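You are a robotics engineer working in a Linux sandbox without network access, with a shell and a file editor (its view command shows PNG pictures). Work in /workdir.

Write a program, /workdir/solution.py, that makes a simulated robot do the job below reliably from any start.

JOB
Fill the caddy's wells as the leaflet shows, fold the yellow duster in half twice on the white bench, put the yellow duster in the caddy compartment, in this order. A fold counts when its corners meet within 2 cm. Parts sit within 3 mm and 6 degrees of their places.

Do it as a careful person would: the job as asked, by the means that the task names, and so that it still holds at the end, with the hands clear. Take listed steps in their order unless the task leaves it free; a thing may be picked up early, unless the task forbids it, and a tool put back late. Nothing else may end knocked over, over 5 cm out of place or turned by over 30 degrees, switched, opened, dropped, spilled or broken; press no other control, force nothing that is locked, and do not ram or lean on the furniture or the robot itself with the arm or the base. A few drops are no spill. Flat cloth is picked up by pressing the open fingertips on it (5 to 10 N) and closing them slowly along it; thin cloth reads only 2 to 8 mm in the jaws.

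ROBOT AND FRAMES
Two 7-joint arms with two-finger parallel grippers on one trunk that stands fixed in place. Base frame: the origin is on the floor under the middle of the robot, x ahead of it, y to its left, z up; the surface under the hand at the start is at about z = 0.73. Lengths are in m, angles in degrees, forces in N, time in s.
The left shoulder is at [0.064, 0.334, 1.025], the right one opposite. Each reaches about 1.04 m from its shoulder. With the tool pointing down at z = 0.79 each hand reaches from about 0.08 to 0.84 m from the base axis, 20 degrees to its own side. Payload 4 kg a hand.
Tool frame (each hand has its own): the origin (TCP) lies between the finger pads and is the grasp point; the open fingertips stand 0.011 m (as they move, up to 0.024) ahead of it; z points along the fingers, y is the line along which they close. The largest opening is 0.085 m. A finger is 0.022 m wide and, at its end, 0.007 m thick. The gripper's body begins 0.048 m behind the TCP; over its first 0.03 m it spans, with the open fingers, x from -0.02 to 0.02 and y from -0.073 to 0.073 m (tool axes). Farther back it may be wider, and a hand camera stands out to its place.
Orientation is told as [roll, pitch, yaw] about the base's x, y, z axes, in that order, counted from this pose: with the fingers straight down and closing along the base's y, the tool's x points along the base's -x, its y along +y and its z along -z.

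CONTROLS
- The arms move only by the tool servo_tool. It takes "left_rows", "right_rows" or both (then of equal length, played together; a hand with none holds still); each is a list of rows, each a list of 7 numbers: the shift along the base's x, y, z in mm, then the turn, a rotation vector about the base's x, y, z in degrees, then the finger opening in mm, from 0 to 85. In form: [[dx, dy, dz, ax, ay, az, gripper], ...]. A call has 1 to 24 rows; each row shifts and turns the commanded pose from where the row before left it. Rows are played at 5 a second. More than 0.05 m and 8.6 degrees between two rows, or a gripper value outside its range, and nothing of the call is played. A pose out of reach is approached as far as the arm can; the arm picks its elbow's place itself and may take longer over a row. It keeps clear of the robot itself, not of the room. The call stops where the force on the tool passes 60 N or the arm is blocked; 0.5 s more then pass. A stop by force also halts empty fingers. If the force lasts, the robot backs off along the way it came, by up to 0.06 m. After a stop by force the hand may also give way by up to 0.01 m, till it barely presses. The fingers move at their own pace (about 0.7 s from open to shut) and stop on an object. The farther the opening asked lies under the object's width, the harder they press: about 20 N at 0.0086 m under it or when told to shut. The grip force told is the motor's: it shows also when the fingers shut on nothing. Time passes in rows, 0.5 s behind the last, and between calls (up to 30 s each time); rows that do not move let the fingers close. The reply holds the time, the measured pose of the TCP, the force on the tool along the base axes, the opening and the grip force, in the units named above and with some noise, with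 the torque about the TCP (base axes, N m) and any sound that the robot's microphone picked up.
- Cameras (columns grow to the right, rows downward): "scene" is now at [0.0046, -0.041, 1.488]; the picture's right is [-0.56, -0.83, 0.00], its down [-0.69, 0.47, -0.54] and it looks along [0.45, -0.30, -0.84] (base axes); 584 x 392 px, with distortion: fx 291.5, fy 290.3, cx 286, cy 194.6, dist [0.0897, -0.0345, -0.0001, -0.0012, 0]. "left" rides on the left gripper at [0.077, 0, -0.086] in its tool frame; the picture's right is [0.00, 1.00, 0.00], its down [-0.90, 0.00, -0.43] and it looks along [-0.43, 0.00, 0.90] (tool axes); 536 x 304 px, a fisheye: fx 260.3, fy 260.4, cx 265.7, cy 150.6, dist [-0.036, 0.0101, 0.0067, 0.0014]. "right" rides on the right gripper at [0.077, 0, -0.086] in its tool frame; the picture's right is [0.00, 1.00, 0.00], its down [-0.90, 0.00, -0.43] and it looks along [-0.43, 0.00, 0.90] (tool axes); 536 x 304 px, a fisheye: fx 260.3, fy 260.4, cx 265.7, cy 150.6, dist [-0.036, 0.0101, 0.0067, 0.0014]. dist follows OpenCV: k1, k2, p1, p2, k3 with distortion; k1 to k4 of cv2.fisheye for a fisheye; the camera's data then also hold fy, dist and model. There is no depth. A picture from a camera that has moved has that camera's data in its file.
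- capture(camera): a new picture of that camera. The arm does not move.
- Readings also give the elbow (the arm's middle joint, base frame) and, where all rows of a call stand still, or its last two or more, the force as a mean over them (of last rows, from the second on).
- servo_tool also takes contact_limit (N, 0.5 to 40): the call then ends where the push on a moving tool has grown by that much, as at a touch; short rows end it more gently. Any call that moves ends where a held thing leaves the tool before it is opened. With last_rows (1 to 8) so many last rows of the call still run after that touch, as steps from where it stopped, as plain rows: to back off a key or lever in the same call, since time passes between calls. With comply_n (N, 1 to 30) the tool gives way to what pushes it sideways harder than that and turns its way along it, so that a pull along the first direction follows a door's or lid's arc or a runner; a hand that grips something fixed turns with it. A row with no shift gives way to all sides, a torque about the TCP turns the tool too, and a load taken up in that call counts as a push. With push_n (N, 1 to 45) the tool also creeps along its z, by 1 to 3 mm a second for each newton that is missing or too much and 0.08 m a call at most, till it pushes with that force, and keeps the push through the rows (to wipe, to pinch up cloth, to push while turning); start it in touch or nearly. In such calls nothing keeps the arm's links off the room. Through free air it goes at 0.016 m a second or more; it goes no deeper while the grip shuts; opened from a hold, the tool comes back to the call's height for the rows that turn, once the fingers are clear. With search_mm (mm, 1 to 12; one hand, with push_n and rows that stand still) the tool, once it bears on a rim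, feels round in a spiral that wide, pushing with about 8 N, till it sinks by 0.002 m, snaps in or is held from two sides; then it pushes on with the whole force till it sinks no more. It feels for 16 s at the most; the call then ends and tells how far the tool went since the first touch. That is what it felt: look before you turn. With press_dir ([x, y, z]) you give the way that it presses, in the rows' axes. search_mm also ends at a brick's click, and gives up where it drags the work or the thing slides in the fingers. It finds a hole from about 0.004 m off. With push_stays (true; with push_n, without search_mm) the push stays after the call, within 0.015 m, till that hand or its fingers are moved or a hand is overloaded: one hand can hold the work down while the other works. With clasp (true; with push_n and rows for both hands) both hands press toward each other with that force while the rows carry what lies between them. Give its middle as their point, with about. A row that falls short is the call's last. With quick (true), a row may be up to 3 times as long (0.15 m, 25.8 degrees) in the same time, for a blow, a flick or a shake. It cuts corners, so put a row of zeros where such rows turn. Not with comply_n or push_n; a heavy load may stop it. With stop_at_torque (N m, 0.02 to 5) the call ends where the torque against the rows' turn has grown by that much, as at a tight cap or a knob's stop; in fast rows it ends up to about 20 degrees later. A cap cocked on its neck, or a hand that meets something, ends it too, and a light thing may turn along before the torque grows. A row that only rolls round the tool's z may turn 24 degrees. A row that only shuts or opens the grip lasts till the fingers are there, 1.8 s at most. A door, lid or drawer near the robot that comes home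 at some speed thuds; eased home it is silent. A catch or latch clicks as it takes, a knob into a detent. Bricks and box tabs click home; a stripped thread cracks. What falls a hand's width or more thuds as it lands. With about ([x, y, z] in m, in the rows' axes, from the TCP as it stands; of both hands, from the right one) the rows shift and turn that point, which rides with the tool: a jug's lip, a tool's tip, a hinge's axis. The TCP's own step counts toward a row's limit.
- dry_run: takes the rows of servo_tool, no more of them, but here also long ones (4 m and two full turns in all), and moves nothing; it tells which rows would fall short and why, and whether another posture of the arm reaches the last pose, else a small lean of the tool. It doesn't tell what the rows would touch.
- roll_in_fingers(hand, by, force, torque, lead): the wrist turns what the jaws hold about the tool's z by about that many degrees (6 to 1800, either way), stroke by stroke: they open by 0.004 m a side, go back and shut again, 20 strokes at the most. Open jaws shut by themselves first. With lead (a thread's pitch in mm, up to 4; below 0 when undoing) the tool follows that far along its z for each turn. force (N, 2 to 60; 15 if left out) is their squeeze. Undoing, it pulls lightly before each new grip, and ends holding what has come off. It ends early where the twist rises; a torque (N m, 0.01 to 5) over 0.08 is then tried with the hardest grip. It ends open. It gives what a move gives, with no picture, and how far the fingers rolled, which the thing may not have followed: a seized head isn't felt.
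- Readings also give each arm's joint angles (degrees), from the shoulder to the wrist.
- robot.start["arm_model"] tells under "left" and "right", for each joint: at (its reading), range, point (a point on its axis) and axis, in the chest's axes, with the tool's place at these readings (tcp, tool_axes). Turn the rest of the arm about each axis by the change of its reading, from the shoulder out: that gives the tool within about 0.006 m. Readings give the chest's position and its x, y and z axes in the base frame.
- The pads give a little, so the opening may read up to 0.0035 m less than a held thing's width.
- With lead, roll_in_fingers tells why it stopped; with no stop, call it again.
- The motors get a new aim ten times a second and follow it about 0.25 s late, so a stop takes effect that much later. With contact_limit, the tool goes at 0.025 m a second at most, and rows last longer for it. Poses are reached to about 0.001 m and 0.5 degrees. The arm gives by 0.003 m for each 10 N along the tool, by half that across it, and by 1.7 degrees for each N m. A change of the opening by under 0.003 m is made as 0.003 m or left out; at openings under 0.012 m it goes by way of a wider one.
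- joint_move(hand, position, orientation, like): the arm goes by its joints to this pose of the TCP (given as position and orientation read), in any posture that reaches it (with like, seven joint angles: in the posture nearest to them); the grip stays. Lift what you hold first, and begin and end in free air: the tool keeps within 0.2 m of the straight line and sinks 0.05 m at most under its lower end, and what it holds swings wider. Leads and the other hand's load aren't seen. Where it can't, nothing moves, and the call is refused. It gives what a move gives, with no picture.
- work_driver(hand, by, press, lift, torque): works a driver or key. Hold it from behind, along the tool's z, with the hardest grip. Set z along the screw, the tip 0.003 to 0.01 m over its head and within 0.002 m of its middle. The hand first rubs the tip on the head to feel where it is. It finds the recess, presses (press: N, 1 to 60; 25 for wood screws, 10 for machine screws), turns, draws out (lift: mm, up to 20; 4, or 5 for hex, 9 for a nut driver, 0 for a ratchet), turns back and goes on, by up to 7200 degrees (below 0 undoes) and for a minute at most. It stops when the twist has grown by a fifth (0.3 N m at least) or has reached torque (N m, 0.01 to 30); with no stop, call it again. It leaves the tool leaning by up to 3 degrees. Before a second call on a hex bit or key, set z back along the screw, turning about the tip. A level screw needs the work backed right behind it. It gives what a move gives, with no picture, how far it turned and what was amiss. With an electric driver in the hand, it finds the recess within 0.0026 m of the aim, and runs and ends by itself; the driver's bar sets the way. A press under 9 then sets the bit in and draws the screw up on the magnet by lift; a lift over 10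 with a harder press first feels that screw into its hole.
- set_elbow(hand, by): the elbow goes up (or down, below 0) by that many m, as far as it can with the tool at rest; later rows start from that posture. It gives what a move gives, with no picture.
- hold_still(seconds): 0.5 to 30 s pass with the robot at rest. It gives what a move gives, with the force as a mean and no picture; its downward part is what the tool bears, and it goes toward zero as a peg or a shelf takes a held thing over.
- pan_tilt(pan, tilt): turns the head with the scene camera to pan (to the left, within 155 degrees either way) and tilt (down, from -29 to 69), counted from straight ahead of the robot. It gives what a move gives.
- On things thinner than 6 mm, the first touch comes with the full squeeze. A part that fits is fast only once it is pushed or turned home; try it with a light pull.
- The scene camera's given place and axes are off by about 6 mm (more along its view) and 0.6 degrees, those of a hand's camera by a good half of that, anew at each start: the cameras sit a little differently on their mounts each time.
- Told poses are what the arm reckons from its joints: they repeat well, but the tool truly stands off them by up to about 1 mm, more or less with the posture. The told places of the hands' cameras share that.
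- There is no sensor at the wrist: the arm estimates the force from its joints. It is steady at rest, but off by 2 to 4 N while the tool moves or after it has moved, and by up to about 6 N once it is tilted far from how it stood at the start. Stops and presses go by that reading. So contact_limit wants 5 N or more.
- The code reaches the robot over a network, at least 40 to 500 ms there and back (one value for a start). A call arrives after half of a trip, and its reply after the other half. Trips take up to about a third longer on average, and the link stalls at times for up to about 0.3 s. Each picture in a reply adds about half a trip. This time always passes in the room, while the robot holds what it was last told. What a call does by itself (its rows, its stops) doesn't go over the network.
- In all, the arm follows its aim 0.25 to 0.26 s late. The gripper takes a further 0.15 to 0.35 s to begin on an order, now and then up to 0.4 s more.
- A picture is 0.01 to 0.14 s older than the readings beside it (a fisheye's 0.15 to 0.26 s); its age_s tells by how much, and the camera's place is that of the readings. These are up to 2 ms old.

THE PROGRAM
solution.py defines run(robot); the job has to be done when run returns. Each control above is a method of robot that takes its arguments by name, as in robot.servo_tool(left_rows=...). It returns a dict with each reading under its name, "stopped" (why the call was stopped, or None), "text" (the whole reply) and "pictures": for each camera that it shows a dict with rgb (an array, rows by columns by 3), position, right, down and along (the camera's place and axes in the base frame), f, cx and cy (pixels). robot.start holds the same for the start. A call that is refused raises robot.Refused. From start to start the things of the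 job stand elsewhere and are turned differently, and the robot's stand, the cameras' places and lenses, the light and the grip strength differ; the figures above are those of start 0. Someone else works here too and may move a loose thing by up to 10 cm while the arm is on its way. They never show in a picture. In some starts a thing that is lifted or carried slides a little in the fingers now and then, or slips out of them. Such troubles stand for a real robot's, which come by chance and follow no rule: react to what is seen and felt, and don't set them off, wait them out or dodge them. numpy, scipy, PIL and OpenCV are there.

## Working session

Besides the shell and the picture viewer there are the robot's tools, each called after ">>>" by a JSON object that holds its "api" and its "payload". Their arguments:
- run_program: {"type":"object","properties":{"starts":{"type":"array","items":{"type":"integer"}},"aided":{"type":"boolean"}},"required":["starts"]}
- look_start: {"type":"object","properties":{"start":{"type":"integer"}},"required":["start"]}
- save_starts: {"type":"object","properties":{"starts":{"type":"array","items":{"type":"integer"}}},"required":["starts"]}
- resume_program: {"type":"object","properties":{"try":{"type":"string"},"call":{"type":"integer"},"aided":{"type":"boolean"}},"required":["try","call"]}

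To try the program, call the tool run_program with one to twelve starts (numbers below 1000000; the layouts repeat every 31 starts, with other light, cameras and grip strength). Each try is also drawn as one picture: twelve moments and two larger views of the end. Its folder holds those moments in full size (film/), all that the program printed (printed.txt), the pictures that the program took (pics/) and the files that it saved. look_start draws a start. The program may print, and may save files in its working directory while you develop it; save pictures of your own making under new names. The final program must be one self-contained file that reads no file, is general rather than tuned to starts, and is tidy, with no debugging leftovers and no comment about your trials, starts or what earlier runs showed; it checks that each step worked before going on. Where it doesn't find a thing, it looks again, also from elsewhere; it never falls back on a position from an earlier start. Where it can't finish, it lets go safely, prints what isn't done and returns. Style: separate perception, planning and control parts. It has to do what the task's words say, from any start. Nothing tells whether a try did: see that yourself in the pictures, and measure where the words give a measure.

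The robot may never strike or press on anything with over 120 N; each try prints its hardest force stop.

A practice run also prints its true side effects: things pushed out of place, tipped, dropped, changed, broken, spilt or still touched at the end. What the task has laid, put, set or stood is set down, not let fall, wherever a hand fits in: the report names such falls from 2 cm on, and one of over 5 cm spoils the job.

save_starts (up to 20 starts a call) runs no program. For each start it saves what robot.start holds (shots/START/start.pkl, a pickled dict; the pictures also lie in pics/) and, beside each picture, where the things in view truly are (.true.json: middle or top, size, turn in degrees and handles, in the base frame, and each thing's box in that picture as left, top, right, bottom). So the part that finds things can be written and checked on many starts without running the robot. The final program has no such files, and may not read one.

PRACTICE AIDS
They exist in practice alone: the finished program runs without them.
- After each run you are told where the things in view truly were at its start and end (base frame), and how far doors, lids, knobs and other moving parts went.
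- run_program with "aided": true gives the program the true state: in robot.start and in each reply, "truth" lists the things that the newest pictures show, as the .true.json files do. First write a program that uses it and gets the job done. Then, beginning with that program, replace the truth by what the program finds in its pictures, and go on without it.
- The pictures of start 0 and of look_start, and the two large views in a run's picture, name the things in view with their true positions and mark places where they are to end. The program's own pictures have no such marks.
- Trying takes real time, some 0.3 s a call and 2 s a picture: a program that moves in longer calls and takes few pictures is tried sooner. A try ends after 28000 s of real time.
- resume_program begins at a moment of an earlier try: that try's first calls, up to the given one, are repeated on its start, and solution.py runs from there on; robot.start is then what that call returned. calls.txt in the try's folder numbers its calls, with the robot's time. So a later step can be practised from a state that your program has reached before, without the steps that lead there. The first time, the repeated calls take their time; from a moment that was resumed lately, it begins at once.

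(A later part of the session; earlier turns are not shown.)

```bash
cd /workdir; cat src/50_scene.py src/55_parts.py
```

```text
# --------------------------------------------------------------------------------------
# Perception: bench, leaflet and caddy
# --------------------------------------------------------------------------------------

ROBOT = upright(0.0, 0.0, 0.0, 0.0)


def bench_rim():
    """The bench's left, near and right edges."""
    a, b, c, d = rectangle((-BENCH_DEPTH / 2, BENCH_DEPTH / 2 - 0.08), (-BENCH_WIDTH / 2, BENCH_WIDTH / 2))
    return joined([segment(c, d, 50), segment(d, a, 70), segment(a, b, 50)])


def refine_bench(views, bench, reaches=(5, 3, 2)):
    def model(v):
        return [placed_outline(view, upright(v[0], v[1], BENCH_TOP, v[2]), bench_rim(), (-1, -1, -1)) for view in views]

    x, y, yaw = fit_outlines(model, [*bench.p[:2], heading(bench.R[:, 0])], (0.01, 0.01, 0.03), reaches).values
    return upright(x, y, BENCH_TOP, yaw)


def find_bench(views):
    grid = Grid(ROBOT, (-0.2, 1.4), (-1.1, 1.1), 0.008)
    whiteness = grid.paint(views, [np.clip(view.colour.min(axis=2), 0.4, 0.9) for view in views], BENCH_TOP, 0.5)
    marks = contrast_marks(bench_rim(), 0.016)
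    score, middle, yaw = grid.best({yaw: grid.match(whiteness, *marks, yaw) for yaw in np.radians(np.arange(-90, 91, 2))})
    return refine_bench(views, upright(*middle[:2], BENCH_TOP, yaw)) if score > 0.12 else None


def caddy_outlines(view, caddy, empty):
    """The caddy's top edges, with the rims of the wells that are empty."""
    hollows = [circle(WELLS[k].centre, WELLS[k].radius, 40) for k in empty] + [polygon(rectangle(*COMPARTMENT), 15)]
    return [placed_outline(view, caddy, joined(hollows), WOOD), placed_outline(view, caddy, polygon(rectangle(*CADDY_TOP_FACE), 20))]


def refine_caddy(views, caddy, empty, reaches=(6, 3, 2, 2)):
    def model(v):
        return [line for view in views for line in caddy_outlines(view, upright(v[0], v[1], CADDY_TOP, v[2]), empty)]

    fit = fit_outlines(model, [*caddy.p[:2], heading(caddy.R[:, 0])], (0.005, 0.005, 0.03), reaches)
    return upright(*fit.values[:2], CADDY_TOP, fit.values[2]), fit


def calibrate(views, caddy, empty):
    """The caddy's pose and the camera's place on its mount, from views with the hand turned different ways."""
    def model(v):
        return [line for view in views for line in caddy_outlines(view.mounted(v[4:]), upright(*v[:4]), empty)]

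    fit = fit_outlines(model, [*caddy.p[:2], CADDY_TOP, heading(caddy.R[:, 0])] + [0.0] * 6,
                       [0.004, 0.004, 0.0004, 0.02] + [0.003] * 3 + [0.006] * 3, (8, 6, 4, 3, 2, 2))
    return upright(*fit.values[:2], CADDY_TOP, fit.values[3]), fit


def find_caddy(views, bench, before=None):
    """The wooden square on the bench, turned so that its dark wells lie at its back, or much as it was before."""
    grid = Grid(bench, (-0.45, 0.35), (-0.5, 0.5), 0.004)
    wood = grid.paint(views, [likeness(view.colour, WOOD) for view in views], CADDY_TOP)
    squares = [polygon(rectangle((-half, half), (-half, half)), 30)[0] for half in (0.03, 0.07, 0.113, 0.13, 0.15)]
    weights = np.repeat([0.25, 0.25, 0.5, -0.5, -0.25], 120) / 120
    score, middle, yaw = grid.best({yaw: grid.match(wood, np.concatenate(squares), weights, yaw)
                                    for yaw in np.radians(np.arange(0, 90, 3))})
    if score < 0.25:
        return None
    yaws = yaw + np.arange(4) * np.pi / 2
    if before is not None:
        return upright(*middle[:2], CADDY_TOP, max(yaws, key=lambda yaw: along(yaw) @ before.R[:, 0]))
    grid = Grid(upright(*middle, yaw), (-0.14, 0.14), (-0.14, 0.14), 0.002)
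    darkness = -grid.paint(views, [np.clip(view.colour[..., 0], 0.45, 0.85) for view in views], CADDY_TOP, 0.7)
    marks = contrast_marks(joined(circle(well.centre, well.radius - 0.002, 24) for well in WELLS), 0.006)
    near = length(grid.local) < 0.015
    _, middle, yaw = grid.best({yaw: grid.match(darkness, *marks, yaw) * near for yaw in yaws})
    return upright(*middle[:2], CADDY_TOP, yaw)


def caddy_box(caddy):
    return place(caddy, joined(polygon(rectangle(*CADDY_TOP_FACE, z), 8) for z in (0.0, BOARD_TOP - CADDY_TOP))[0])


def find_board(views, bench, caddy):
    """The bluish board that the caddy stands on."""
    views = [view.without([caddy_box(caddy)]) for view in views]
    grid = Grid(Pose(caddy.p, bench.R), (-0.36, 0.36), (-0.33, 0.33), 0.004)
    blueness = [np.clip((view.colour[..., 2] / (view.colour[..., 0] + 0.02) - 1.07) / 0.05, -1, 1) for view in views]
    layer = grid.paint(views, blueness, BOARD_TOP)
    marks = lattice(*(np.arange(low + 0.002, high, 0.004) for low, high in BOARD), 0.0).reshape(-1, 3)
    _, middle, yaw = grid.best({yaw: grid.match(layer, marks, np.ones(len(marks)), yaw) - 1e6 * (length(grid.local) > 0.16)
                                for yaw in heading(bench.R[:, 0]) + np.radians(np.arange(-16, 17, 2))})

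    def model(v):
        return [placed_outline(view, upright(v[0], v[1], BOARD_TOP, v[2]), polygon(rectangle(*BOARD), 40), WHITE) for view in views]

    x, y, yaw = fit_outlines(model, [*middle[:2], yaw], (0.004, 0.004, 0.02), (6, 4, 3)).values
    return upright(x, y, BOARD_TOP, yaw)


def on_leaflet(left, up):
    """Points of the leaflet's face in its frame, whose origin is the middle of its foot."""
    left, up = np.broadcast_arrays(left, up)
    return np.stack([up * np.sin(LEAFLET_LEAN), left, up * np.cos(LEAFLET_LEAN)], axis=-1)


def plan_rim():
    corners = rectangle((-0.5, 0.5), (-0.5, 0.5)) * PLAN_SIDE
    return polygon(on_leaflet(PLAN_CENTRE[0] + corners[:, 1], PLAN_CENTRE[1] + corners[:, 0]), 12)


def refine_leaflet(views, leaflet):
    def model(v):
        return [placed_outline(view, upright(v[0], v[1], BENCH_TOP, v[2]), plan_rim(), WHITE) for view in views]

    x, y, yaw = fit_outlines(model, [*leaflet.p[:2], heading(leaflet.R[:, 0])], (0.01, 0.01, 0.01), (8, 5, 3, 2)).values
    return upright(x, y, BENCH_TOP, yaw)


def find_leaflet(views, bench):
    """The leaflet, by the brown square on it that shows the filled caddy from above."""
    spots = place(bench, lattice(np.arange(-0.02, 0.2, 0.006), np.arange(-0.15, 0.2, 0.006), 0.0))
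    ring = polygon(rectangle((-1, 1), (-1, 1)), 5)[0] * PLAN_SIDE / 2
    total = np.zeros(spots.shape[:2])
    for view in views:
        brown = likeness(view.colour, PLAN_BROWN, 0.15)
        for scale, weight in ((0.4, 0.5), (0.85, 0.5), (1.2, -1.0)):
            marks = on_leaflet(PLAN_CENTRE[0] + scale * ring[:, 1], PLAN_CENTRE[1] + scale * ring[:, 0]) @ bench.R.T
            values, shown = view.sample(brown, spots[:, :, None] + marks)
            total += weight * (values * shown).mean(axis=2)
    if total.max() < 0.3:
        return None
    return refine_leaflet(views, Pose(spots[np.unravel_index(np.argmax(total), total.shape)], bench.R))


def read_plan(views, leaflet):
    """The parts in the order of the wells, from their tops in the leaflet's view from above; None if unclear."""
    spots = np.array([circle(well.centre, well.radius / 3, 8)[0] for well in WELLS]) * PLAN_SIDE / CADDY_SIDE
    points = place(leaflet, on_leaflet(PLAN_CENTRE[0] + spots[..., 1], PLAN_CENTRE[1] + spots[..., 0]))
    seen = [view.sample(view.colour, points) for view in sorted(views, key=lambda view: length(view.camera.p - points[2, 0]))]
    seen = [np.median(colours, axis=1) for colours, shown in seen if shown.all()][:3]
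    if not seen:
        return None
    tops = tint([colour_of(part, height_of(part)) for part in PARTS])
    unlike = length((tint(np.mean(seen, axis=0))[:, None] - tops) * [0.3, 1.0, 1.0])
    misfit = np.array([[radius_of(part, 0.01) > well.radius for part in PARTS] for well in WELLS])
    wells, order = optimize.linear_sum_assignment(unlike + 10 * misfit)
    return [PARTS[k] for k in order] if unlike[wells, order].max() < 0.6 else None
# --------------------------------------------------------------------------------------
# Perception: the parts
# --------------------------------------------------------------------------------------

SURE = 0.42
NO_CURVE = (np.zeros((0, 3)), np.zeros((0, 3)))


def unhidden(part, eye, points):
    """Which points of a part's surface the part itself doesn't hide from an eye in its frame."""
    rays = points[:, None] + unit(eye - points)[:, None] * np.arange(0.002, 0.06, 0.002)[:, None]
    return np.all(length(rays[..., :2]) >= radius_of(part, rays[..., 2]) - 0.0002, axis=1)


def part_edges(part, eye):
    """The flanks and the rims of a part that make edges, seen from an eye in its frame."""
    profile = np.array([(0.0, part.profile[0][1]), *part.profile, (0.0, height_of(part))])
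    spokes = along(np.linspace(0, 2 * np.pi, 48, endpoint=False))
    flanks, rims, facing = [NO_CURVE], [], []
    for (r0, z0), (r1, z1) in zip(profile, profile[1:]):
        facing.append((z1 - z0) * (spokes @ eye - r0) > (r1 - r0) * (eye[2] - z0))
        if z1 - z0 > 0.003 and 0 < facing[-1].sum() < len(spokes):
            grazing = (r0 + (r1 - r0) / (z1 - z0) * (eye[2] - z0)) / length(eye[:2])
            for spoke in along(heading(eye) + np.arccos(grazing) * np.array([-1, 1])):
                flanks.append(segment(r0 * spoke + UP * z0, r1 * spoke + UP * z1, int((z1 - z0) / 0.002)))
    for (r, z), below, above in zip(part.profile, facing, facing[1:]):
        shows = (below | above) if z == height_of(part) else (below != above)
        rims.append((UP * z + r * spokes[shows], np.cross(UP, spokes[shows])))
    return [(points[unhidden(part, eye, points)], tangents[unhidden(part, eye, points)])
            for points, tangents in (joined(flanks), joined(rims))]


def views_of(views, point, most=6):
    """The nearest of the views that show a point."""
    showing = [view for view in views if view.sample(view.valid, point[None])[1][0]]
    return sorted(showing, key=lambda view: length(view.camera.p - point))[:most]


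def nudged(pose, pivot, axes, values):
    """A pose shifted along three axes and turned about them through a point of its own."""
    R = turn(axes @ values[3:6]) @ pose.R
    return Pose(place(pose, pivot) + axes @ values[:3] - R @ pivot, R)


def refine_part(views, part, pose, spread, reaches):
    """The part's pose near a guess, and the share of its edges that show there."""
    curves = [(view, curve) for view in views for curve in part_edges(part, local_to(pose, view.camera.p))]

    def model(v):
        frame = nudged(pose, UP * height_of(part) / 2, np.eye(3), v)
        return [placed_outline(view, frame, curve) for view, curve in curves]

    fit = fit_outlines(model, np.zeros(6), spread, reaches)
    flanks, rims = share_found(fit, slice(0, None, 2)), share_found(fit, slice(1, None, 2))
    return nudged(pose, UP * height_of(part) / 2, np.eye(3), fit.values), min(share_found(fit), rims + 0.15, flanks + 0.3)


def surface_colours(view, part, pose, points, normals):
    """The colours at points of a part, and how squarely the view shows each."""
    eye = local_to(pose, view.camera.p)
    colours, shown = view.sample(view.colour, place(pose, points))
    return colours, np.maximum(np.sum(unit(eye - points) * normals, axis=1) - 0.15, 0) * shown * unhidden(part, eye, points)


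def colour_agreement(views, part, pose):
    """From 0 to 1: how well the colours where the part would show are the part's."""
    heights = np.linspace(part.profile[0][1] + 0.004, height_of(part) - 0.002, 14)
    if part.label:
        heights = heights[(heights < part.label[0] - 0.003) | (heights > part.label[1] + 0.003)]
    points, tangents = joined(circle(UP * z, radius_of(part, z), 16) for z in heights)
    lid = circle(UP * height_of(part), 0.6 * part.profile[-1][0], 16)[0]
    points, normals = np.vstack([points, lid]), np.vstack([np.cross(tangents, UP), np.tile(UP, (16, 1))])
    bands = np.searchsorted([top for top, _ in part.bands], points[:, 2])
    total = weight = 0.0
    for view in views:
        colours, facing = surface_colours(view, part, pose, points, normals)
        match = np.choose(bands, [likeness(colours, colour, 0.5) for _, colour in part.bands])
        total, weight = total + match @ facing, weight + facing.sum()
    return total / max(weight, 1.0)


def find_label(views, part, pose):
    """The turn about its axis that gives the part's pose its label, and from 0 to 1 how much of that shows."""
    low, high, colour = part.label
    angles = np.radians(np.arange(0, 360, 2))
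    heights = np.linspace(max(low, part.profile[0][1] + 0.002), high, 5) + np.linspace(-0.001, 0.001, 5)
    normals = np.tile(along(angles), (len(heights), 1))
    points = normals * radius_of(part, high) + UP * np.repeat(heights, len(angles))[:, None]
    body, step = tint(colour_of(part, high)), tint(colour) - tint(colour_of(part, high))
    step[0] *= colour == WHITE
    votes = np.zeros(len(angles))
    for view in views:
        colours, facing = surface_colours(view, part, pose, points, normals)
        shares = np.clip((tint(colours) - body) @ step / (step @ step), 0, 1).reshape(len(heights), -1)
        facing = facing.reshape(len(heights), -1)
        votes += np.clip(np.max(shares * (facing > 0), axis=0) * 4 - 1.6, -1, 1) * facing.mean(axis=0)
    apart = abs(wrap(angles[:, None] - angles))
    scores = ((apart < LABEL_ARC / 2) + 0.02 * np.cos(apart)) @ votes
    shown = (apart[np.argmax(scores)] < LABEL_ARC / 2) @ np.maximum(votes, 0)
    return wrap(angles[np.argmax(scores)] - np.pi), min(shown / 12, 1.0)


def is_lying(pose):
    return abs(pose.R[2, 2]) < 0.7


def flipped(part, pose):
    """The pose with the part's two ends changed over."""
    return Pose(place(pose, UP * height_of(part)), pose.R * [1.0, -1.0, -1.0])


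def lying_pose(part, middle, yaw, support):
    R = turn(UP * yaw) @ turn([0.0, np.pi / 2, 0.0])
    return Pose(level(middle, support + radius_of(part)) - R[:, 2] * height_of(part) / 2, R)


def peaks(score, count, apart):
    """The cells of the highest peaks of a map."""
    rows, columns = np.nonzero(score == ndimage.maximum_filter(score, apart))
    order = np.argsort(-score[rows, columns])[:count]
    return list(zip(rows[order], columns[order]))


def weakest_side(grid, layer, sides, yaw=0.0):
    """For an outline set on each cell in turn, the step down across it, mostly by its weakest side."""
    steps = [grid.match(layer, *contrast_marks(side, 0.004), yaw) for side in sides]
    return np.min(steps, axis=0) + 0.3 * np.mean(steps, axis=0)


def sides_lying(part):
    """The outline from above of a part that lies along x: its foot, one flank, its top and the other flank."""
    heights = np.linspace(0.002, height_of(part) - 0.001, 12)
    flank = np.column_stack([heights - height_of(part) / 2, radius_of(part, heights), 0 * heights])
    other, forward = flank * [1, -1, 1], np.tile([1.0, 0.0, 0.0], (12, 1))
    return [segment(flank[0], other[0], 8), (other, forward), segment(other[-1], flank[-1], 8), (flank, -forward)]


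def part_guesses(views, part, grid, ground, free):
    """Likely poses of a part, standing or lying, on the free cells of a grid."""
    radius, height = radius_of(part), height_of(part)
    if part.bands[0][1] == WHITE:
        images = {WHITE: [np.clip(view.colour.min(axis=2), 0.6, 1.2) for view in views]}
        quarters = list(zip(*(np.split(column, 4) for column in circle(np.zeros(3), radius, 32))))
        standing = weakest_side(grid, grid.paint(views, images[WHITE], ground + height, 0.8), quarters)
    else:
        images = {colour: [likeness(view.colour, colour, 0.5) for view in views] for _, colour in part.bands}
        standing = sum(grid.match(grid.paint(views, images[colour_of(part, z)], ground + z),
                                  circle(np.zeros(3), 0.7 * radius_of(part, z), 12)[0], np.ones(12))
                       for z in np.linspace(0.1, 1.0, 5) * height)
    guesses = [upright(*grid.points[cell][:2], ground[cell], 0.0) for cell in peaks(np.where(free, standing, -9), 3, 9)]
    layer = sum(grid.paint(views, pictures, ground + radius + 0.004, np.median(pictures[0]))
                for colour, pictures in images.items() if colour != STEEL)
    yaws = np.radians(np.arange(0, 360, 15))
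    lying = np.array([weakest_side(grid, layer, sides_lying(part), yaw) for yaw in yaws])
    for cell in peaks(np.where(free, lying.max(axis=0), -9), 2, 15):
        guess = lying_pose(part, grid.points[cell], yaws[np.argmax(lying[(slice(None), *cell)])], ground[cell])
        guesses += [guess, flipped(part, guess)]
    return guesses


def clear_views(views, point, bodies):
    """The views that show a point, without the bodies that stand before it."""
    def before(view):
        return [body for body in bodies if length(body - view.camera.p).min() < length(point - view.camera.p)]

    return [view.without(before(view)) for view in views_of(views, point)]


def check_part(views, scene, part, guess):
    """The guess refined on the views that show it, and from 0 to 1 how sure that is the part.

    A single view can't tell height or lean, so these then stay as guessed.
    """
    views = clear_views(views, place(guess, UP * height_of(part) * 0.7), scene.bodies(without=[part]))
    if not views:
        return guess, 0.0
    sunk = float(scene.ground(guess.p) - guess.p[2])
    shape = stub_of(part, min(sunk, WELL_DEPTH)) if sunk > 0.003 and guess.R[2, 2] > 0.8 else part
    rise, lean = (0.004, 0.03 if is_lying(guess) else 0.08) if len(views) > 1 else (0.0004, 0.004)
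    lean = (lean, lean, 0.15 if is_lying(guess) else 1e-4)
    pose, _ = refine_part(views, shape, guess, (0.004, 0.004, rise, *lean), (7, 4))
    pose, share = refine_part(views, shape, pose, (0.002, 0.002, rise, *lean), (3, 2, 2))
    return pose, share * np.sqrt(colour_agreement(views, shape, pose))


def is_seated(views, scene, part, well):
    """Whether the part stands upright in this well, right down on its floor."""
    seat = scene.seat(well)
    views = clear_views(views, place(seat, UP * height_of(part)), scene.bodies(without=[part]))
    if not views:
        return False
    pose, share = refine_part(views, stub_of(part), seat, (0.0004, 0.0004, 0.004, 0.02, 0.02, 1e-4), (7, 4, 3, 2))
    log('SEATED',part.name,round(share,2),round((pose.p[2]-seat.p[2])*1000,1),round(colour_agreement(views, stub_of(part), pose),2))
    return share > 0.45 and abs(pose.p[2] - seat.p[2]) < 0.003 and colour_agreement(views, stub_of(part), pose) > 0.2


def right_way_up(views, part, pose):
    """The white tube looks the same from both ends but for its stripe."""
    if part.bands[0][1] != WHITE:
        return pose
    views = views_of(views, middle_of(part, pose))
    other = flipped(part, pose)
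    return other if find_label(views, part, other)[1] > find_label(views, part, pose)[1] + 0.1 else pose


def settled(scene, part, pose):
    """A part seen nearly upright and nearly on the ground stands on it."""
    ground = float(scene.ground(pose.p, radius_of(part, 0.0) * 0.5))
    if pose.R[2, 2] > np.cos(np.radians(8)) and abs(pose.p[2] - ground) < 0.004:
        return upright(*middle_of(part, pose)[:2], ground, 0.0)
    return pose


def leaning_guesses(part, near):
    """Poses with the middle about that of another, leaning every way."""
    middle = middle_of(part, near)
    for lean, angle in itertools.product(np.radians([25, 50]), np.radians(np.arange(0, 360, 45))):
        R = turn(along(angle) * lean)
        yield Pose(middle - R[:, 2] * height_of(part) / 2, R)


def find_parts(views, scene, wanted):
    """Enters in the scene those of the wanted parts that the views show."""
    grid = Grid(scene.bench, (-BENCH_DEPTH / 2, BENCH_DEPTH / 2), (-BENCH_WIDTH / 2, BENCH_WIDTH / 2 + 0.01), 0.003)
    x, y, _ = np.moveaxis(local_to(scene.leaflet, grid.points), -1, 0)
    free, ground = (x < 0) | (y > LEAFLET_WIDTH / 2), scene.ground(grid.points)
    for part in sorted(wanted, key=lambda part: part.bands[0][1] == WHITE):
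        for body in scene.bodies():
            free[grid.cells(body)] = False

        def best_of(guesses):
            return max((check_part(views, scene, part, guess) for guess in guesses
                        if len(views_of(views, middle_of(part, guess))) > 1), key=lambda found: found[1], default=(None, 0.0))

        guesses = part_guesses(views, part, grid, ground, ndimage.binary_erosion(free, iterations=2))
        pose, score = best_of(guesses + [moved(scene.seat(len(scene.filled)), UP * height) for height in (0.0, 0.008)])
        if score <= SURE and colour_agreement(views_of(views, middle_of(part, guesses[0])), part, guesses[0]) > 0.2:
            pose, score = best_of(leaning_guesses(part, guesses[0]))
        if score > SURE:
            scene.parts[part] = settled(scene, part, right_way_up(views, part, pose))


def refine_held(view, part, hold, spread):
    """A held part's pose in the tool frame near a guess, and from 0 to 1 how well it fits."""
    for reaches, share in (((8, 5, 3), 1.0), ((3, 2, 2), 0.5)):
        curves = part_edges(part, local_to(compose(view.tool, hold), view.camera.p))
        guess = hold

        def model(v):
            frame = compose(view.tool, nudged(guess, UP * height_of(part) / 2, np.eye(3), v))
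            return [placed_outline(view, frame, curve) for curve in curves]

        fit = fit_outlines(model, np.zeros(6), np.array(spread) * share, reaches)
        hold = nudged(guess, UP * height_of(part) / 2, np.eye(3), fit.values)
    return hold, share_found(fit) * colour_agreement([view], part, compose(view.tool, hold)) ** 0.25


def find_held(view, part, hold):
    """A held part's pose in the tool frame, and how well it fits.

    One picture hardly tells depth and lean, so these stay as they were unless the part has clearly slid.
    """
    firm, share = refine_held(view, part, hold, (0.003, 0.001, 0.0004, 0.005, 0.005, 0.002))
    starts = [nudged(hold, UP * height_of(part) / 2, np.eye(3), np.array([0, 0, slide, 0, lean, 0]))
              for slide in (0.0, 0.007, 0.014) for lean in (0.0, 0.2, -0.2)]
    slid, slid_share = max((refine_held(view, part, start, (0.004, 0.001, 0.004, 0.008, 0.08, 0.002)) for start in starts),
                           key=lambda found: found[1])
    apart = abs(slid.p[2] - firm.p[2]) > 0.002 or slid.R[:, 2] @ firm.R[:, 2] < np.cos(np.radians(2.5))
    return (slid, slid_share) if apart and slid_share > share + 0.08 else (firm, share)
```

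```bash
cd /workdir; cat src/57_duster.py src/70_route.py src/72_grasp.py
```

```text
# --------------------------------------------------------------------------------------
# Perception: the duster
# --------------------------------------------------------------------------------------

DIAGONALS = rectangle((-1.0, 1.0), (-1.0, 1.0))
# The duster at one stage of folding: its depth and width, and the height of its top.
Stage = namedtuple("Stage", "depth width top")
FLAT = Stage(DUSTER_SIDE, DUSTER_SIDE, BENCH_TOP + 0.001)
HALVED = Stage(DUSTER_SIDE, 0.124, BENCH_TOP + 0.002)
QUARTERED = Stage(0.124, 0.124, BENCH_TOP + 0.004)
STOWED = QUARTERED._replace(top=CADDY_FLOOR + 0.004)
# corners: near right, far right, far left, near left; shown: which of them were in plain view, not inferred;
# area: which cells of the bench's grid are yellow (1), are not (0) or were not seen (nan).
Sheet = namedtuple("Sheet", "corners shown area")


def yellowness(view):
    return np.clip(likeness(view.colour, YELLOW, 0.9) * 3 - 0.25, 0, 1)


def bench_grid(scene):
    return Grid(scene.bench, (-0.34, 0.2), (-0.4, 0.4), 0.00125)


def yellow_area(views, scene, stage):
    """The largest yellow patch, seen from above."""
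    hiding = scene.bodies() + [caddy_box(scene.caddy)] * (stage is not STOWED)
    yellow = bench_grid(scene).paint([view.without(hiding) for view in views], map(yellowness, views), stage.top, np.nan)
    patches = cv2.morphologyEx((yellow > 0.5).astype(np.uint8), cv2.MORPH_OPEN, np.ones((2, 2), np.uint8), anchor=(0, 0))
    groups, _ = ndimage.label(cv2.dilate(patches, np.ones((21, 21), np.uint8)))
    largest = np.argmax(np.bincount((groups * patches).ravel(), minlength=2)[1:]) + 1
    return np.where(np.isnan(yellow), np.nan, ndimage.binary_fill_holes((groups == largest) & (yellow > 0.5)))


def corner_of(grid, area, direction, among=True):
    """The yellow that lies farthest in a direction, and whether all around it was seen."""
    reach = np.where((area == 1) & among, grid.points @ unit(direction), -np.inf)
    corner = grid.points[reach >= reach.max() - 0.0012].mean(axis=0) + 0.003 * unit(direction)
    return level(corner, BENCH_TOP), not np.isnan(area[length(grid.points - corner) < 0.008]).any()


def find_duster(views, scene, stage):
    """The duster as these views show it; None if they show next to nothing of it."""
    grid, area = bench_grid(scene), yellow_area(views, scene, stage)
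    if np.nansum(area) * grid.cell ** 2 < 0.003:
        return None
    _, _, angle = cv2.minAreaRect(grid.local[area == 1][:, :2].astype(np.float32))
    axes = grid.frame.R @ turn(UP * wrap(4 * np.radians(angle)) / 4)
    corners, shown = map(np.array, zip(*(corner_of(grid, area, axes @ diagonal) for diagonal in DIAGONALS)))
    if shown.sum() >= 2:
        model = DIAGONALS * [stage.depth / 2, stage.width / 2, 0.0]
        model, middle = model - model[shown].mean(axis=0), corners[shown].mean(axis=0)
        yaw = np.arctan2(np.cross(model, corners - middle)[shown, 2].sum(), np.sum((model * (corners - middle))[shown]))
        corners[~shown] = place(upright(*middle, yaw), model)[~shown]
    return Sheet(corners, shown, area)


def frame_of(corners):
    """The frame in the middle of four corners."""
    ahead, left = DIAGONALS.T[:2] @ corners
    return upright(*corners.mean(axis=0), heading(ahead + np.cross(left, UP)))


def lies_as_before(scene, sheet, before):
    """Whether the duster is where it was, in all of the bench's top that was seen both times."""
    on_top = bench_grid(scene).local[..., 0] > 0.015 - BENCH_DEPTH / 2
    differ, common = (cv2.erode((cells & on_top).astype(np.uint8), np.ones((4, 4), np.uint8)).sum()
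                      for cells in (abs(sheet.area - before.area) == 1, sheet.area + before.area == 2))
    return differ < 0.02 * common


def size_errors(sheet, stage):
    """By how much the right, far, left and near sides are longer than they should be."""
    return length(sheet.corners - np.roll(sheet.corners, -1, axis=0)) - [stage.depth, stage.width] * 2


def yellow_reach(view, starts, direction, most):
    """How far the yellow reaches from these points on the bench along a direction; nan if the view doesn't show it."""
    steps = np.arange(0, most, 0.0005)
    yellow, shown = view.sample(yellowness(view), starts[:, None] + steps[:, None] * direction)
    last = np.argmax(np.cumsum((yellow - 0.5) * shown, axis=1), axis=1)
    clear = [steps[k] for k, row in zip(last, shown) if 4 <= k < len(steps) - 5 and row[k - 4:k + 5].all()]
    return np.median(clear) if len(clear) > 1 else np.nan


def flanks(view, anchor, inward):
    """How far the duster reaches to either side of a pinch on its middle line."""
    starts = anchor + np.outer(np.linspace(-0.008, 0.012, 7), inward)
    return np.array([0.06 + yellow_reach(view, starts + 0.06 * side, side, 0.09) for side in np.outer([1, -1], np.cross(inward, UP))])
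# --------------------------------------------------------------------------------------
# Planning: free space and routes
# --------------------------------------------------------------------------------------

ROW_SHIFT, ROW_TURN = 0.04, np.radians(8)
TRAVEL_MARGIN = 0.012


class Terrain:
    """How high everything on and around the bench stands, with a margin beside and over each thing."""

    def __init__(self, scene, margin, headroom, without=None):
        self.grid = Grid(scene.bench, (-0.5, 0.35), (-0.5, 0.5), 0.002)
        self.margin = margin
        self.height = scene.ground(self.grid.points, margin) + headroom
        x, y, _ = np.moveaxis(local_to(scene.leaflet, self.grid.points), -1, 0)
        slope = BENCH_TOP + (x + margin + 0.004) / np.tan(LEAFLET_LEAN)
        self._raise((y < LEAFLET_WIDTH / 2 + margin + 0.004), np.minimum(slope, BENCH_TOP + LEAFLET_HEIGHT))
        self._raise(self.grid.local[..., 0] > BENCH_DEPTH / 2 - 0.02 - margin, 3.0)
        for part, pose in scene.parts.items():
            if part is not without:
                self._add_part(part, pose)
        if scene.missing():
            self._raise(True, CADDY_FLOOR + max(map(height_of, PARTS)) + headroom)

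    def _raise(self, where, height):
        self.height = np.maximum(self.height, np.where(where, height, 0.0))

    def _add_part(self, part, pose):
        points = place(pose, part_skin(part, 0.0015))
        tops = np.zeros(self.grid.shape, np.float32)
        np.maximum.at(tops, self.grid.cells(points), points[:, 2] + self.margin)
        size = 2 * max(round(self.margin / self.grid.cell), 1) + 1
        self._raise(True, cv2.dilate(tops, cv2.getStructuringElement(cv2.MORPH_ELLIPSE, (size, size))))

    def lift(self, pose, skin):
        """How far these points of a tool at this pose must rise to be clear; below 0 if they are."""
        points = place(pose, skin)
        return float(np.max(self.height[self.grid.cells(points)] - points[:, 2]))


def turning(hand, start, goal, joint):
    """The tool's axes from share 0 to share 1 of a move, the way round that spares the last joint."""
    (swing, twist), (end_swing, end_twist) = swing_and_twist(start.R), swing_and_twist(goal.R)
    roll = joint + wrap(wrist_roll(hand, start) - joint)
    bearing = wrap(heading(shoulder_to_wrist(hand, goal)) - heading(shoulder_to_wrist(hand, start)))
    by = wrist_roll(hand, goal) - roll + bearing
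    if abs(wrap(by)) < 0.4:
        by = wrap(by)
    return (lambda share: turn(swing + (end_swing - swing) * share) @ tool_frame(along(twist + by * share)),
            np.hypot(length(end_swing - swing), by))


def rows_between(a, b, step=ROW_SHIFT):
    return int(max(length(b.p - a.p) / step, length(turn_vector(b.R @ a.R.T)) / ROW_TURN) / 1.04) + 1


def poses_between(a, b, count):
    """Evenly from after a up to b."""
    by = turn_vector(b.R @ a.R.T)
    return [Pose(a.p + (b.p - a.p) * share, turn(by * share) @ a.R) for share in np.arange(1, count + 1) / count]


def in_rows(poses, step=ROW_SHIFT):
    """The way through these nearby poses, after the first, cut into rows."""
    return [row for a, b in zip(poses, poses[1:]) for row in poses_between(a, b, rows_between(a, b, step))]


def playable(starts, tracks):
    """Lists of (pose, opening) by hand, made equally long, with every step that is too long for a row cut up."""
    rows, lasts = {hand: [] for hand in tracks}, dict(starts)
    for k in range(max(map(len, tracks.values()))):
        goals = {hand: track[min(k, len(track) - 1)] for hand, track in tracks.items()}
        count = max(rows_between(lasts[hand], pose) for hand, (pose, _) in goals.items())
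        for hand, (pose, opening) in goals.items():
            rows[hand] += [(row, opening) for row in poses_between(lasts[hand], pose, count)]
            lasts[hand] = pose
    return rows


def route(terrain, hand, start, goal, skin, joint):
    """Up, across and down from start to goal, as low and as directly as the terrain allows."""
    axes, angle = turning(hand, start, goal, joint)
    inward = -terrain.grid.frame.R[:, 0]
    aside = np.cross(UP, unit(level(goal.p - start.p) + 1e-6))
    middle = (start.p + goal.p) / 2
    options = []
    for via in [middle, middle + 0.07 * aside, middle - 0.07 * aside, middle + 0.2 * inward,
                start.p + 0.12 * inward, goal.p + 0.12 * inward, start.p + 0.25 * inward, goal.p + 0.25 * inward]:
        marks = np.cumsum([0.0, length(via - start.p) + 1e-6, length(goal.p - via) + 1e-6])
        count = int(max(marks[2] / ROW_SHIFT, angle / ROW_TURN)) + 1
        shares = np.linspace(0, 1, 2 * count + 1)
        points = np.column_stack([np.interp(shares * marks[2], marks, xs) for xs in zip(start.p, via, goal.p)])
        poses = [leaned_into_reach(hand, point, axes(share)) for point, share in zip(points, shares)]
        lifts = ndimage.maximum_filter1d([max(terrain.lift(pose, skin), 0.0) for pose in poses], 5)
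        options.append((0.01 * count + 0.2 * marks[2] + 4 * lifts.max(), lifts[::2], poses[::2]))
        if lifts.max() <= max(lifts[0], lifts[-1]) < 0.1:
            break
    _, lifts, poses = min(options, key=lambda option: option[0])
    if lifts.max() > 0.35:
        return None
    across = [leaned_into_reach(hand, pose.p + UP * lift, pose.R) for pose, lift in zip(poses, lifts)]
    rise = [start] + [moved(start, UP * lifts[0])] * (2 if lifts[0] > 0.002 else 0)
    fall = [moved(goal, UP * lifts[-1])] * (2 if lifts[-1] > 0.002 else 0) + [goal]
    return in_rows(rise + across[1:-1] + fall)


def parking(hand, bench):
    """A pose out to the hand's own side, well away from the wall behind the bench."""
    side = 1 if hand == "left" else -1
    for bearing in np.radians(np.arange(70, -30, -10)) * side:
        point = level(SHOULDER[hand] + 0.33 * along(bearing), 1.0)
        if local_to(bench, point)[0] < 0.06:
            break
    return Pose(point, tool_frame(along(bearing - side * 1.4)))
# --------------------------------------------------------------------------------------
# Planning: taking a part and setting it down
# --------------------------------------------------------------------------------------

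FINGER_PLAY = 0.006
RELEASE_PLAY = 0.004
BARE_FOOT = 0.0245
HEADINGS = np.radians(np.arange(0, 360, 10))
MARGIN_COSTS = ((0.010, 0.0), (0.007, 0.6), (0.004, 2.5), (0.002, 8.0))
TIGHT = 3.0
Transfer = namedtuple("Transfer", "cost part well hand pick put")


def opening_for(part, play):
    return round(2 * (radius_of(part) + play), 4)


def reach_down(part, tilt):
    """How far the fingertips reach under the TCP when they hold the part."""
    tilt = np.radians(tilt)
    return fingertip(2 * radius_of(part) - 0.004) * np.cos(tilt) + FINGER_HALF_WIDTH * abs(np.sin(tilt))


def picks(scene, part, pose):
    """Tool poses that hold the part as it stands or lies, in groups that hold it the same way."""
    if is_lying(pose):
        waist = place(pose, UP * part.waist)
        for sign, tilt in itertools.product((1, -1), range(-60, 61, 10)):
            R = tool_frame(sign * pose.R[:, 2], tilt)
            height = max(scene.ground(waist) + 0.0025, waist[2] - 0.02) + reach_down(part, tilt)
            yield [Pose(waist + R[:, 2] * (height - waist[2]) / R[2, 2], R)]
        return
    standing = pose if pose.R[2, 2] > 0 else flipped(part, pose)
    for tilt in (0, 6, -6, 12, -12, 20, -20, 30, -30, 45, -45):
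        middle = UP * (BARE_FOOT + reach_down(part, tilt))
        yield [compose(standing, Pose(middle, tool_frame(along(angle), tilt))) for angle in HEADINGS]


def hold_of(tool, pose):
    """The part's pose in the tool frame once the pads have centred it."""
    hold = compose(inverse(tool), pose)
    axis = unit(hold.R[:, 2] * [1, 0, 1])
    return Pose(hold.p * [1, 0, 1], np.column_stack([np.cross([0, 1, 0], axis), [0, 1, 0], axis]))


def tool_for(hold, pose, angle):
    """The tool pose that stands a held part on this pose, with the camera toward `angle`."""
    return compose(Pose(pose.p, turn(UP * (angle + np.pi))), inverse(hold))


class Clearance:
    """What it costs to come down on a pose with the fingers round a part."""

    def __init__(self, scene, part):
        self.part = part
        self.terrains = [(Terrain(scene, margin, 0.001, part), cost) for margin, cost in MARGIN_COSTS]

    def cost(self, hand, pose, play):
        if not (can_take(hand, pose) and in_reach(hand, moved(pose, UP * 0.05))):
            return np.inf
        skin = hand_skin(opening_for(self.part, play))
        return next((cost for terrain, cost in self.terrains if terrain.lift(pose, skin) <= 0), np.inf)


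def hold_tilt(hold):
    """By how many degrees the tool is tilted when the held part is upright."""
    return np.degrees(np.arctan2(hold.R[0, 2], -hold.R[2, 2]))


def into_well(scene, index):
    """Ends of a transfer with the part in a well, best where the neighbours don't hide the well."""
    seat = scene.seat(index)
    filled_side = scene.caddy.R[:, 1] * (index > 0)

    def puts(hold):
        if abs(hold_tilt(hold)) < 21:
            for angle in HEADINGS:
                yield 1.5 * max(along(angle) @ filled_side, 0) + 0.06 * max(hold_tilt(hold), 0), tool_for(hold, seat, angle)

    return puts


def into_compartment(scene, part, lying):
    """Ends of a transfer with the part on a free spot of the compartment.

    It is stood upright if the hold allows that, else laid so that it can be stood up next. The middle is
    kept for parts that lie.
    """
    others = [pose.p for other, pose in scene.parts.items() if other is not part and other not in scene.filled]
    spots = [(-0.025, 0.0), (-0.025, 0.04), (-0.025, -0.04)] if lying else [
        (-0.083, 0.083), (-0.083, -0.083), (-0.083, 0.0), (-0.02, 0.083), (-0.02, -0.083)]
    spots = [level(place(scene.caddy, [*spot, 0.0]), CADDY_FLOOR) for spot in spots]
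    spots = [spot for spot in spots if all(length(spot - other) > 0.07 for other in others)][:3]

    def puts(hold):
        tilt = hold_tilt(hold)
        for spot, angle in itertools.product(spots, HEADINGS[::2]):
            if abs(tilt) < 61:
                yield 4.0 + 0.0008 * tilt ** 2, tool_for(hold, upright(*spot, 0.0), angle)
            elif abs(abs(tilt) - 90) < 46:
                R = tool_frame(along(angle), tilt - np.sign(tilt) * 90)
                middle = spot + UP * radius_of(part)
                leaning = Pose(middle, tool_frame(-R @ hold.R[:, 2], 45))
                awkward = (not any(can_take(hand, leaning) for hand in HANDS)
                           or any(length(other - middle - 0.06 * R @ hold.R[:, 2]) < 0.08 for other in others))
                yield 11.0 + 3.0 * awkward, Pose(middle - R @ middle_of(part, hold), R)

    return puts


def best_put(clearance, puts, hand, hold, roll):
    """The cost and the tool pose of the best end for a held part, from this roll of the wrist."""
    ends = [(extra + clearance.cost(hand, tool, RELEASE_PLAY) + 0.15 * abs(wrist_roll(hand, tool) - roll), tool)
            for extra, tool in puts(hold)]
    return min(ends, key=lambda option: option[0], default=(np.inf, None))


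def transfers(scene, part, well, rolls, hand_costs):
    """Ways to move a part into a well, or with None for the well into the compartment."""
    clearance, pose, found = Clearance(scene, part), scene.parts[part], []
    puts = into_compartment(scene, part, is_lying(pose)) if well is None else into_well(scene, well)
    for group in picks(scene, part, pose):
        hold = hold_of(group[0], pose)
        lean = np.degrees(length(swing_and_twist(group[0].R)[0]))
        for hand in HANDS:
            cost, pick = min(((clearance.cost(hand, tool, FINGER_PLAY) + 0.15 * abs(wrist_roll(hand, tool) - rolls[hand]), tool)
                              for tool in group), key=lambda option: option[0])
            if np.isfinite(cost):
                extra, put = best_put(clearance, puts, hand, hold, wrist_roll(hand, pick))
                found.append(Transfer(cost + extra + hand_costs[hand] + 0.04 * lean, part, well, hand, pick, put))
    return [transfer for transfer in found if np.isfinite(transfer.cost)]


def next_transfers(scene, part, rolls, hand_costs):
    """The best next moves toward putting a part in its well: straight there, by way of the
    compartment, or first taking a neighbour out of the way."""
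    def own(scene):
        return (transfers(scene, part, len(scene.filled), rolls, hand_costs)
                + transfers(scene, part, None, rolls, hand_costs))

    def cheapest(options):
        return min((transfer.cost for transfer in options), default=np.inf)

    options = own(scene)
    for other, pose in scene.parts.items():
        if cheapest(options) > TIGHT and other not in (part, *scene.filled) and length(pose.p - scene.parts[part].p) < 0.15:
            cleared = copy.copy(scene)
            cleared.parts = {**scene.parts, other: moved(pose, -UP)}
            after = min(cheapest(own(cleared)), 30.0)
            options += [transfer._replace(cost=transfer.cost + after)
                        for transfer in transfers(scene, other, None, rolls, hand_costs)]
    return sorted(options, key=lambda transfer: transfer.cost)
```

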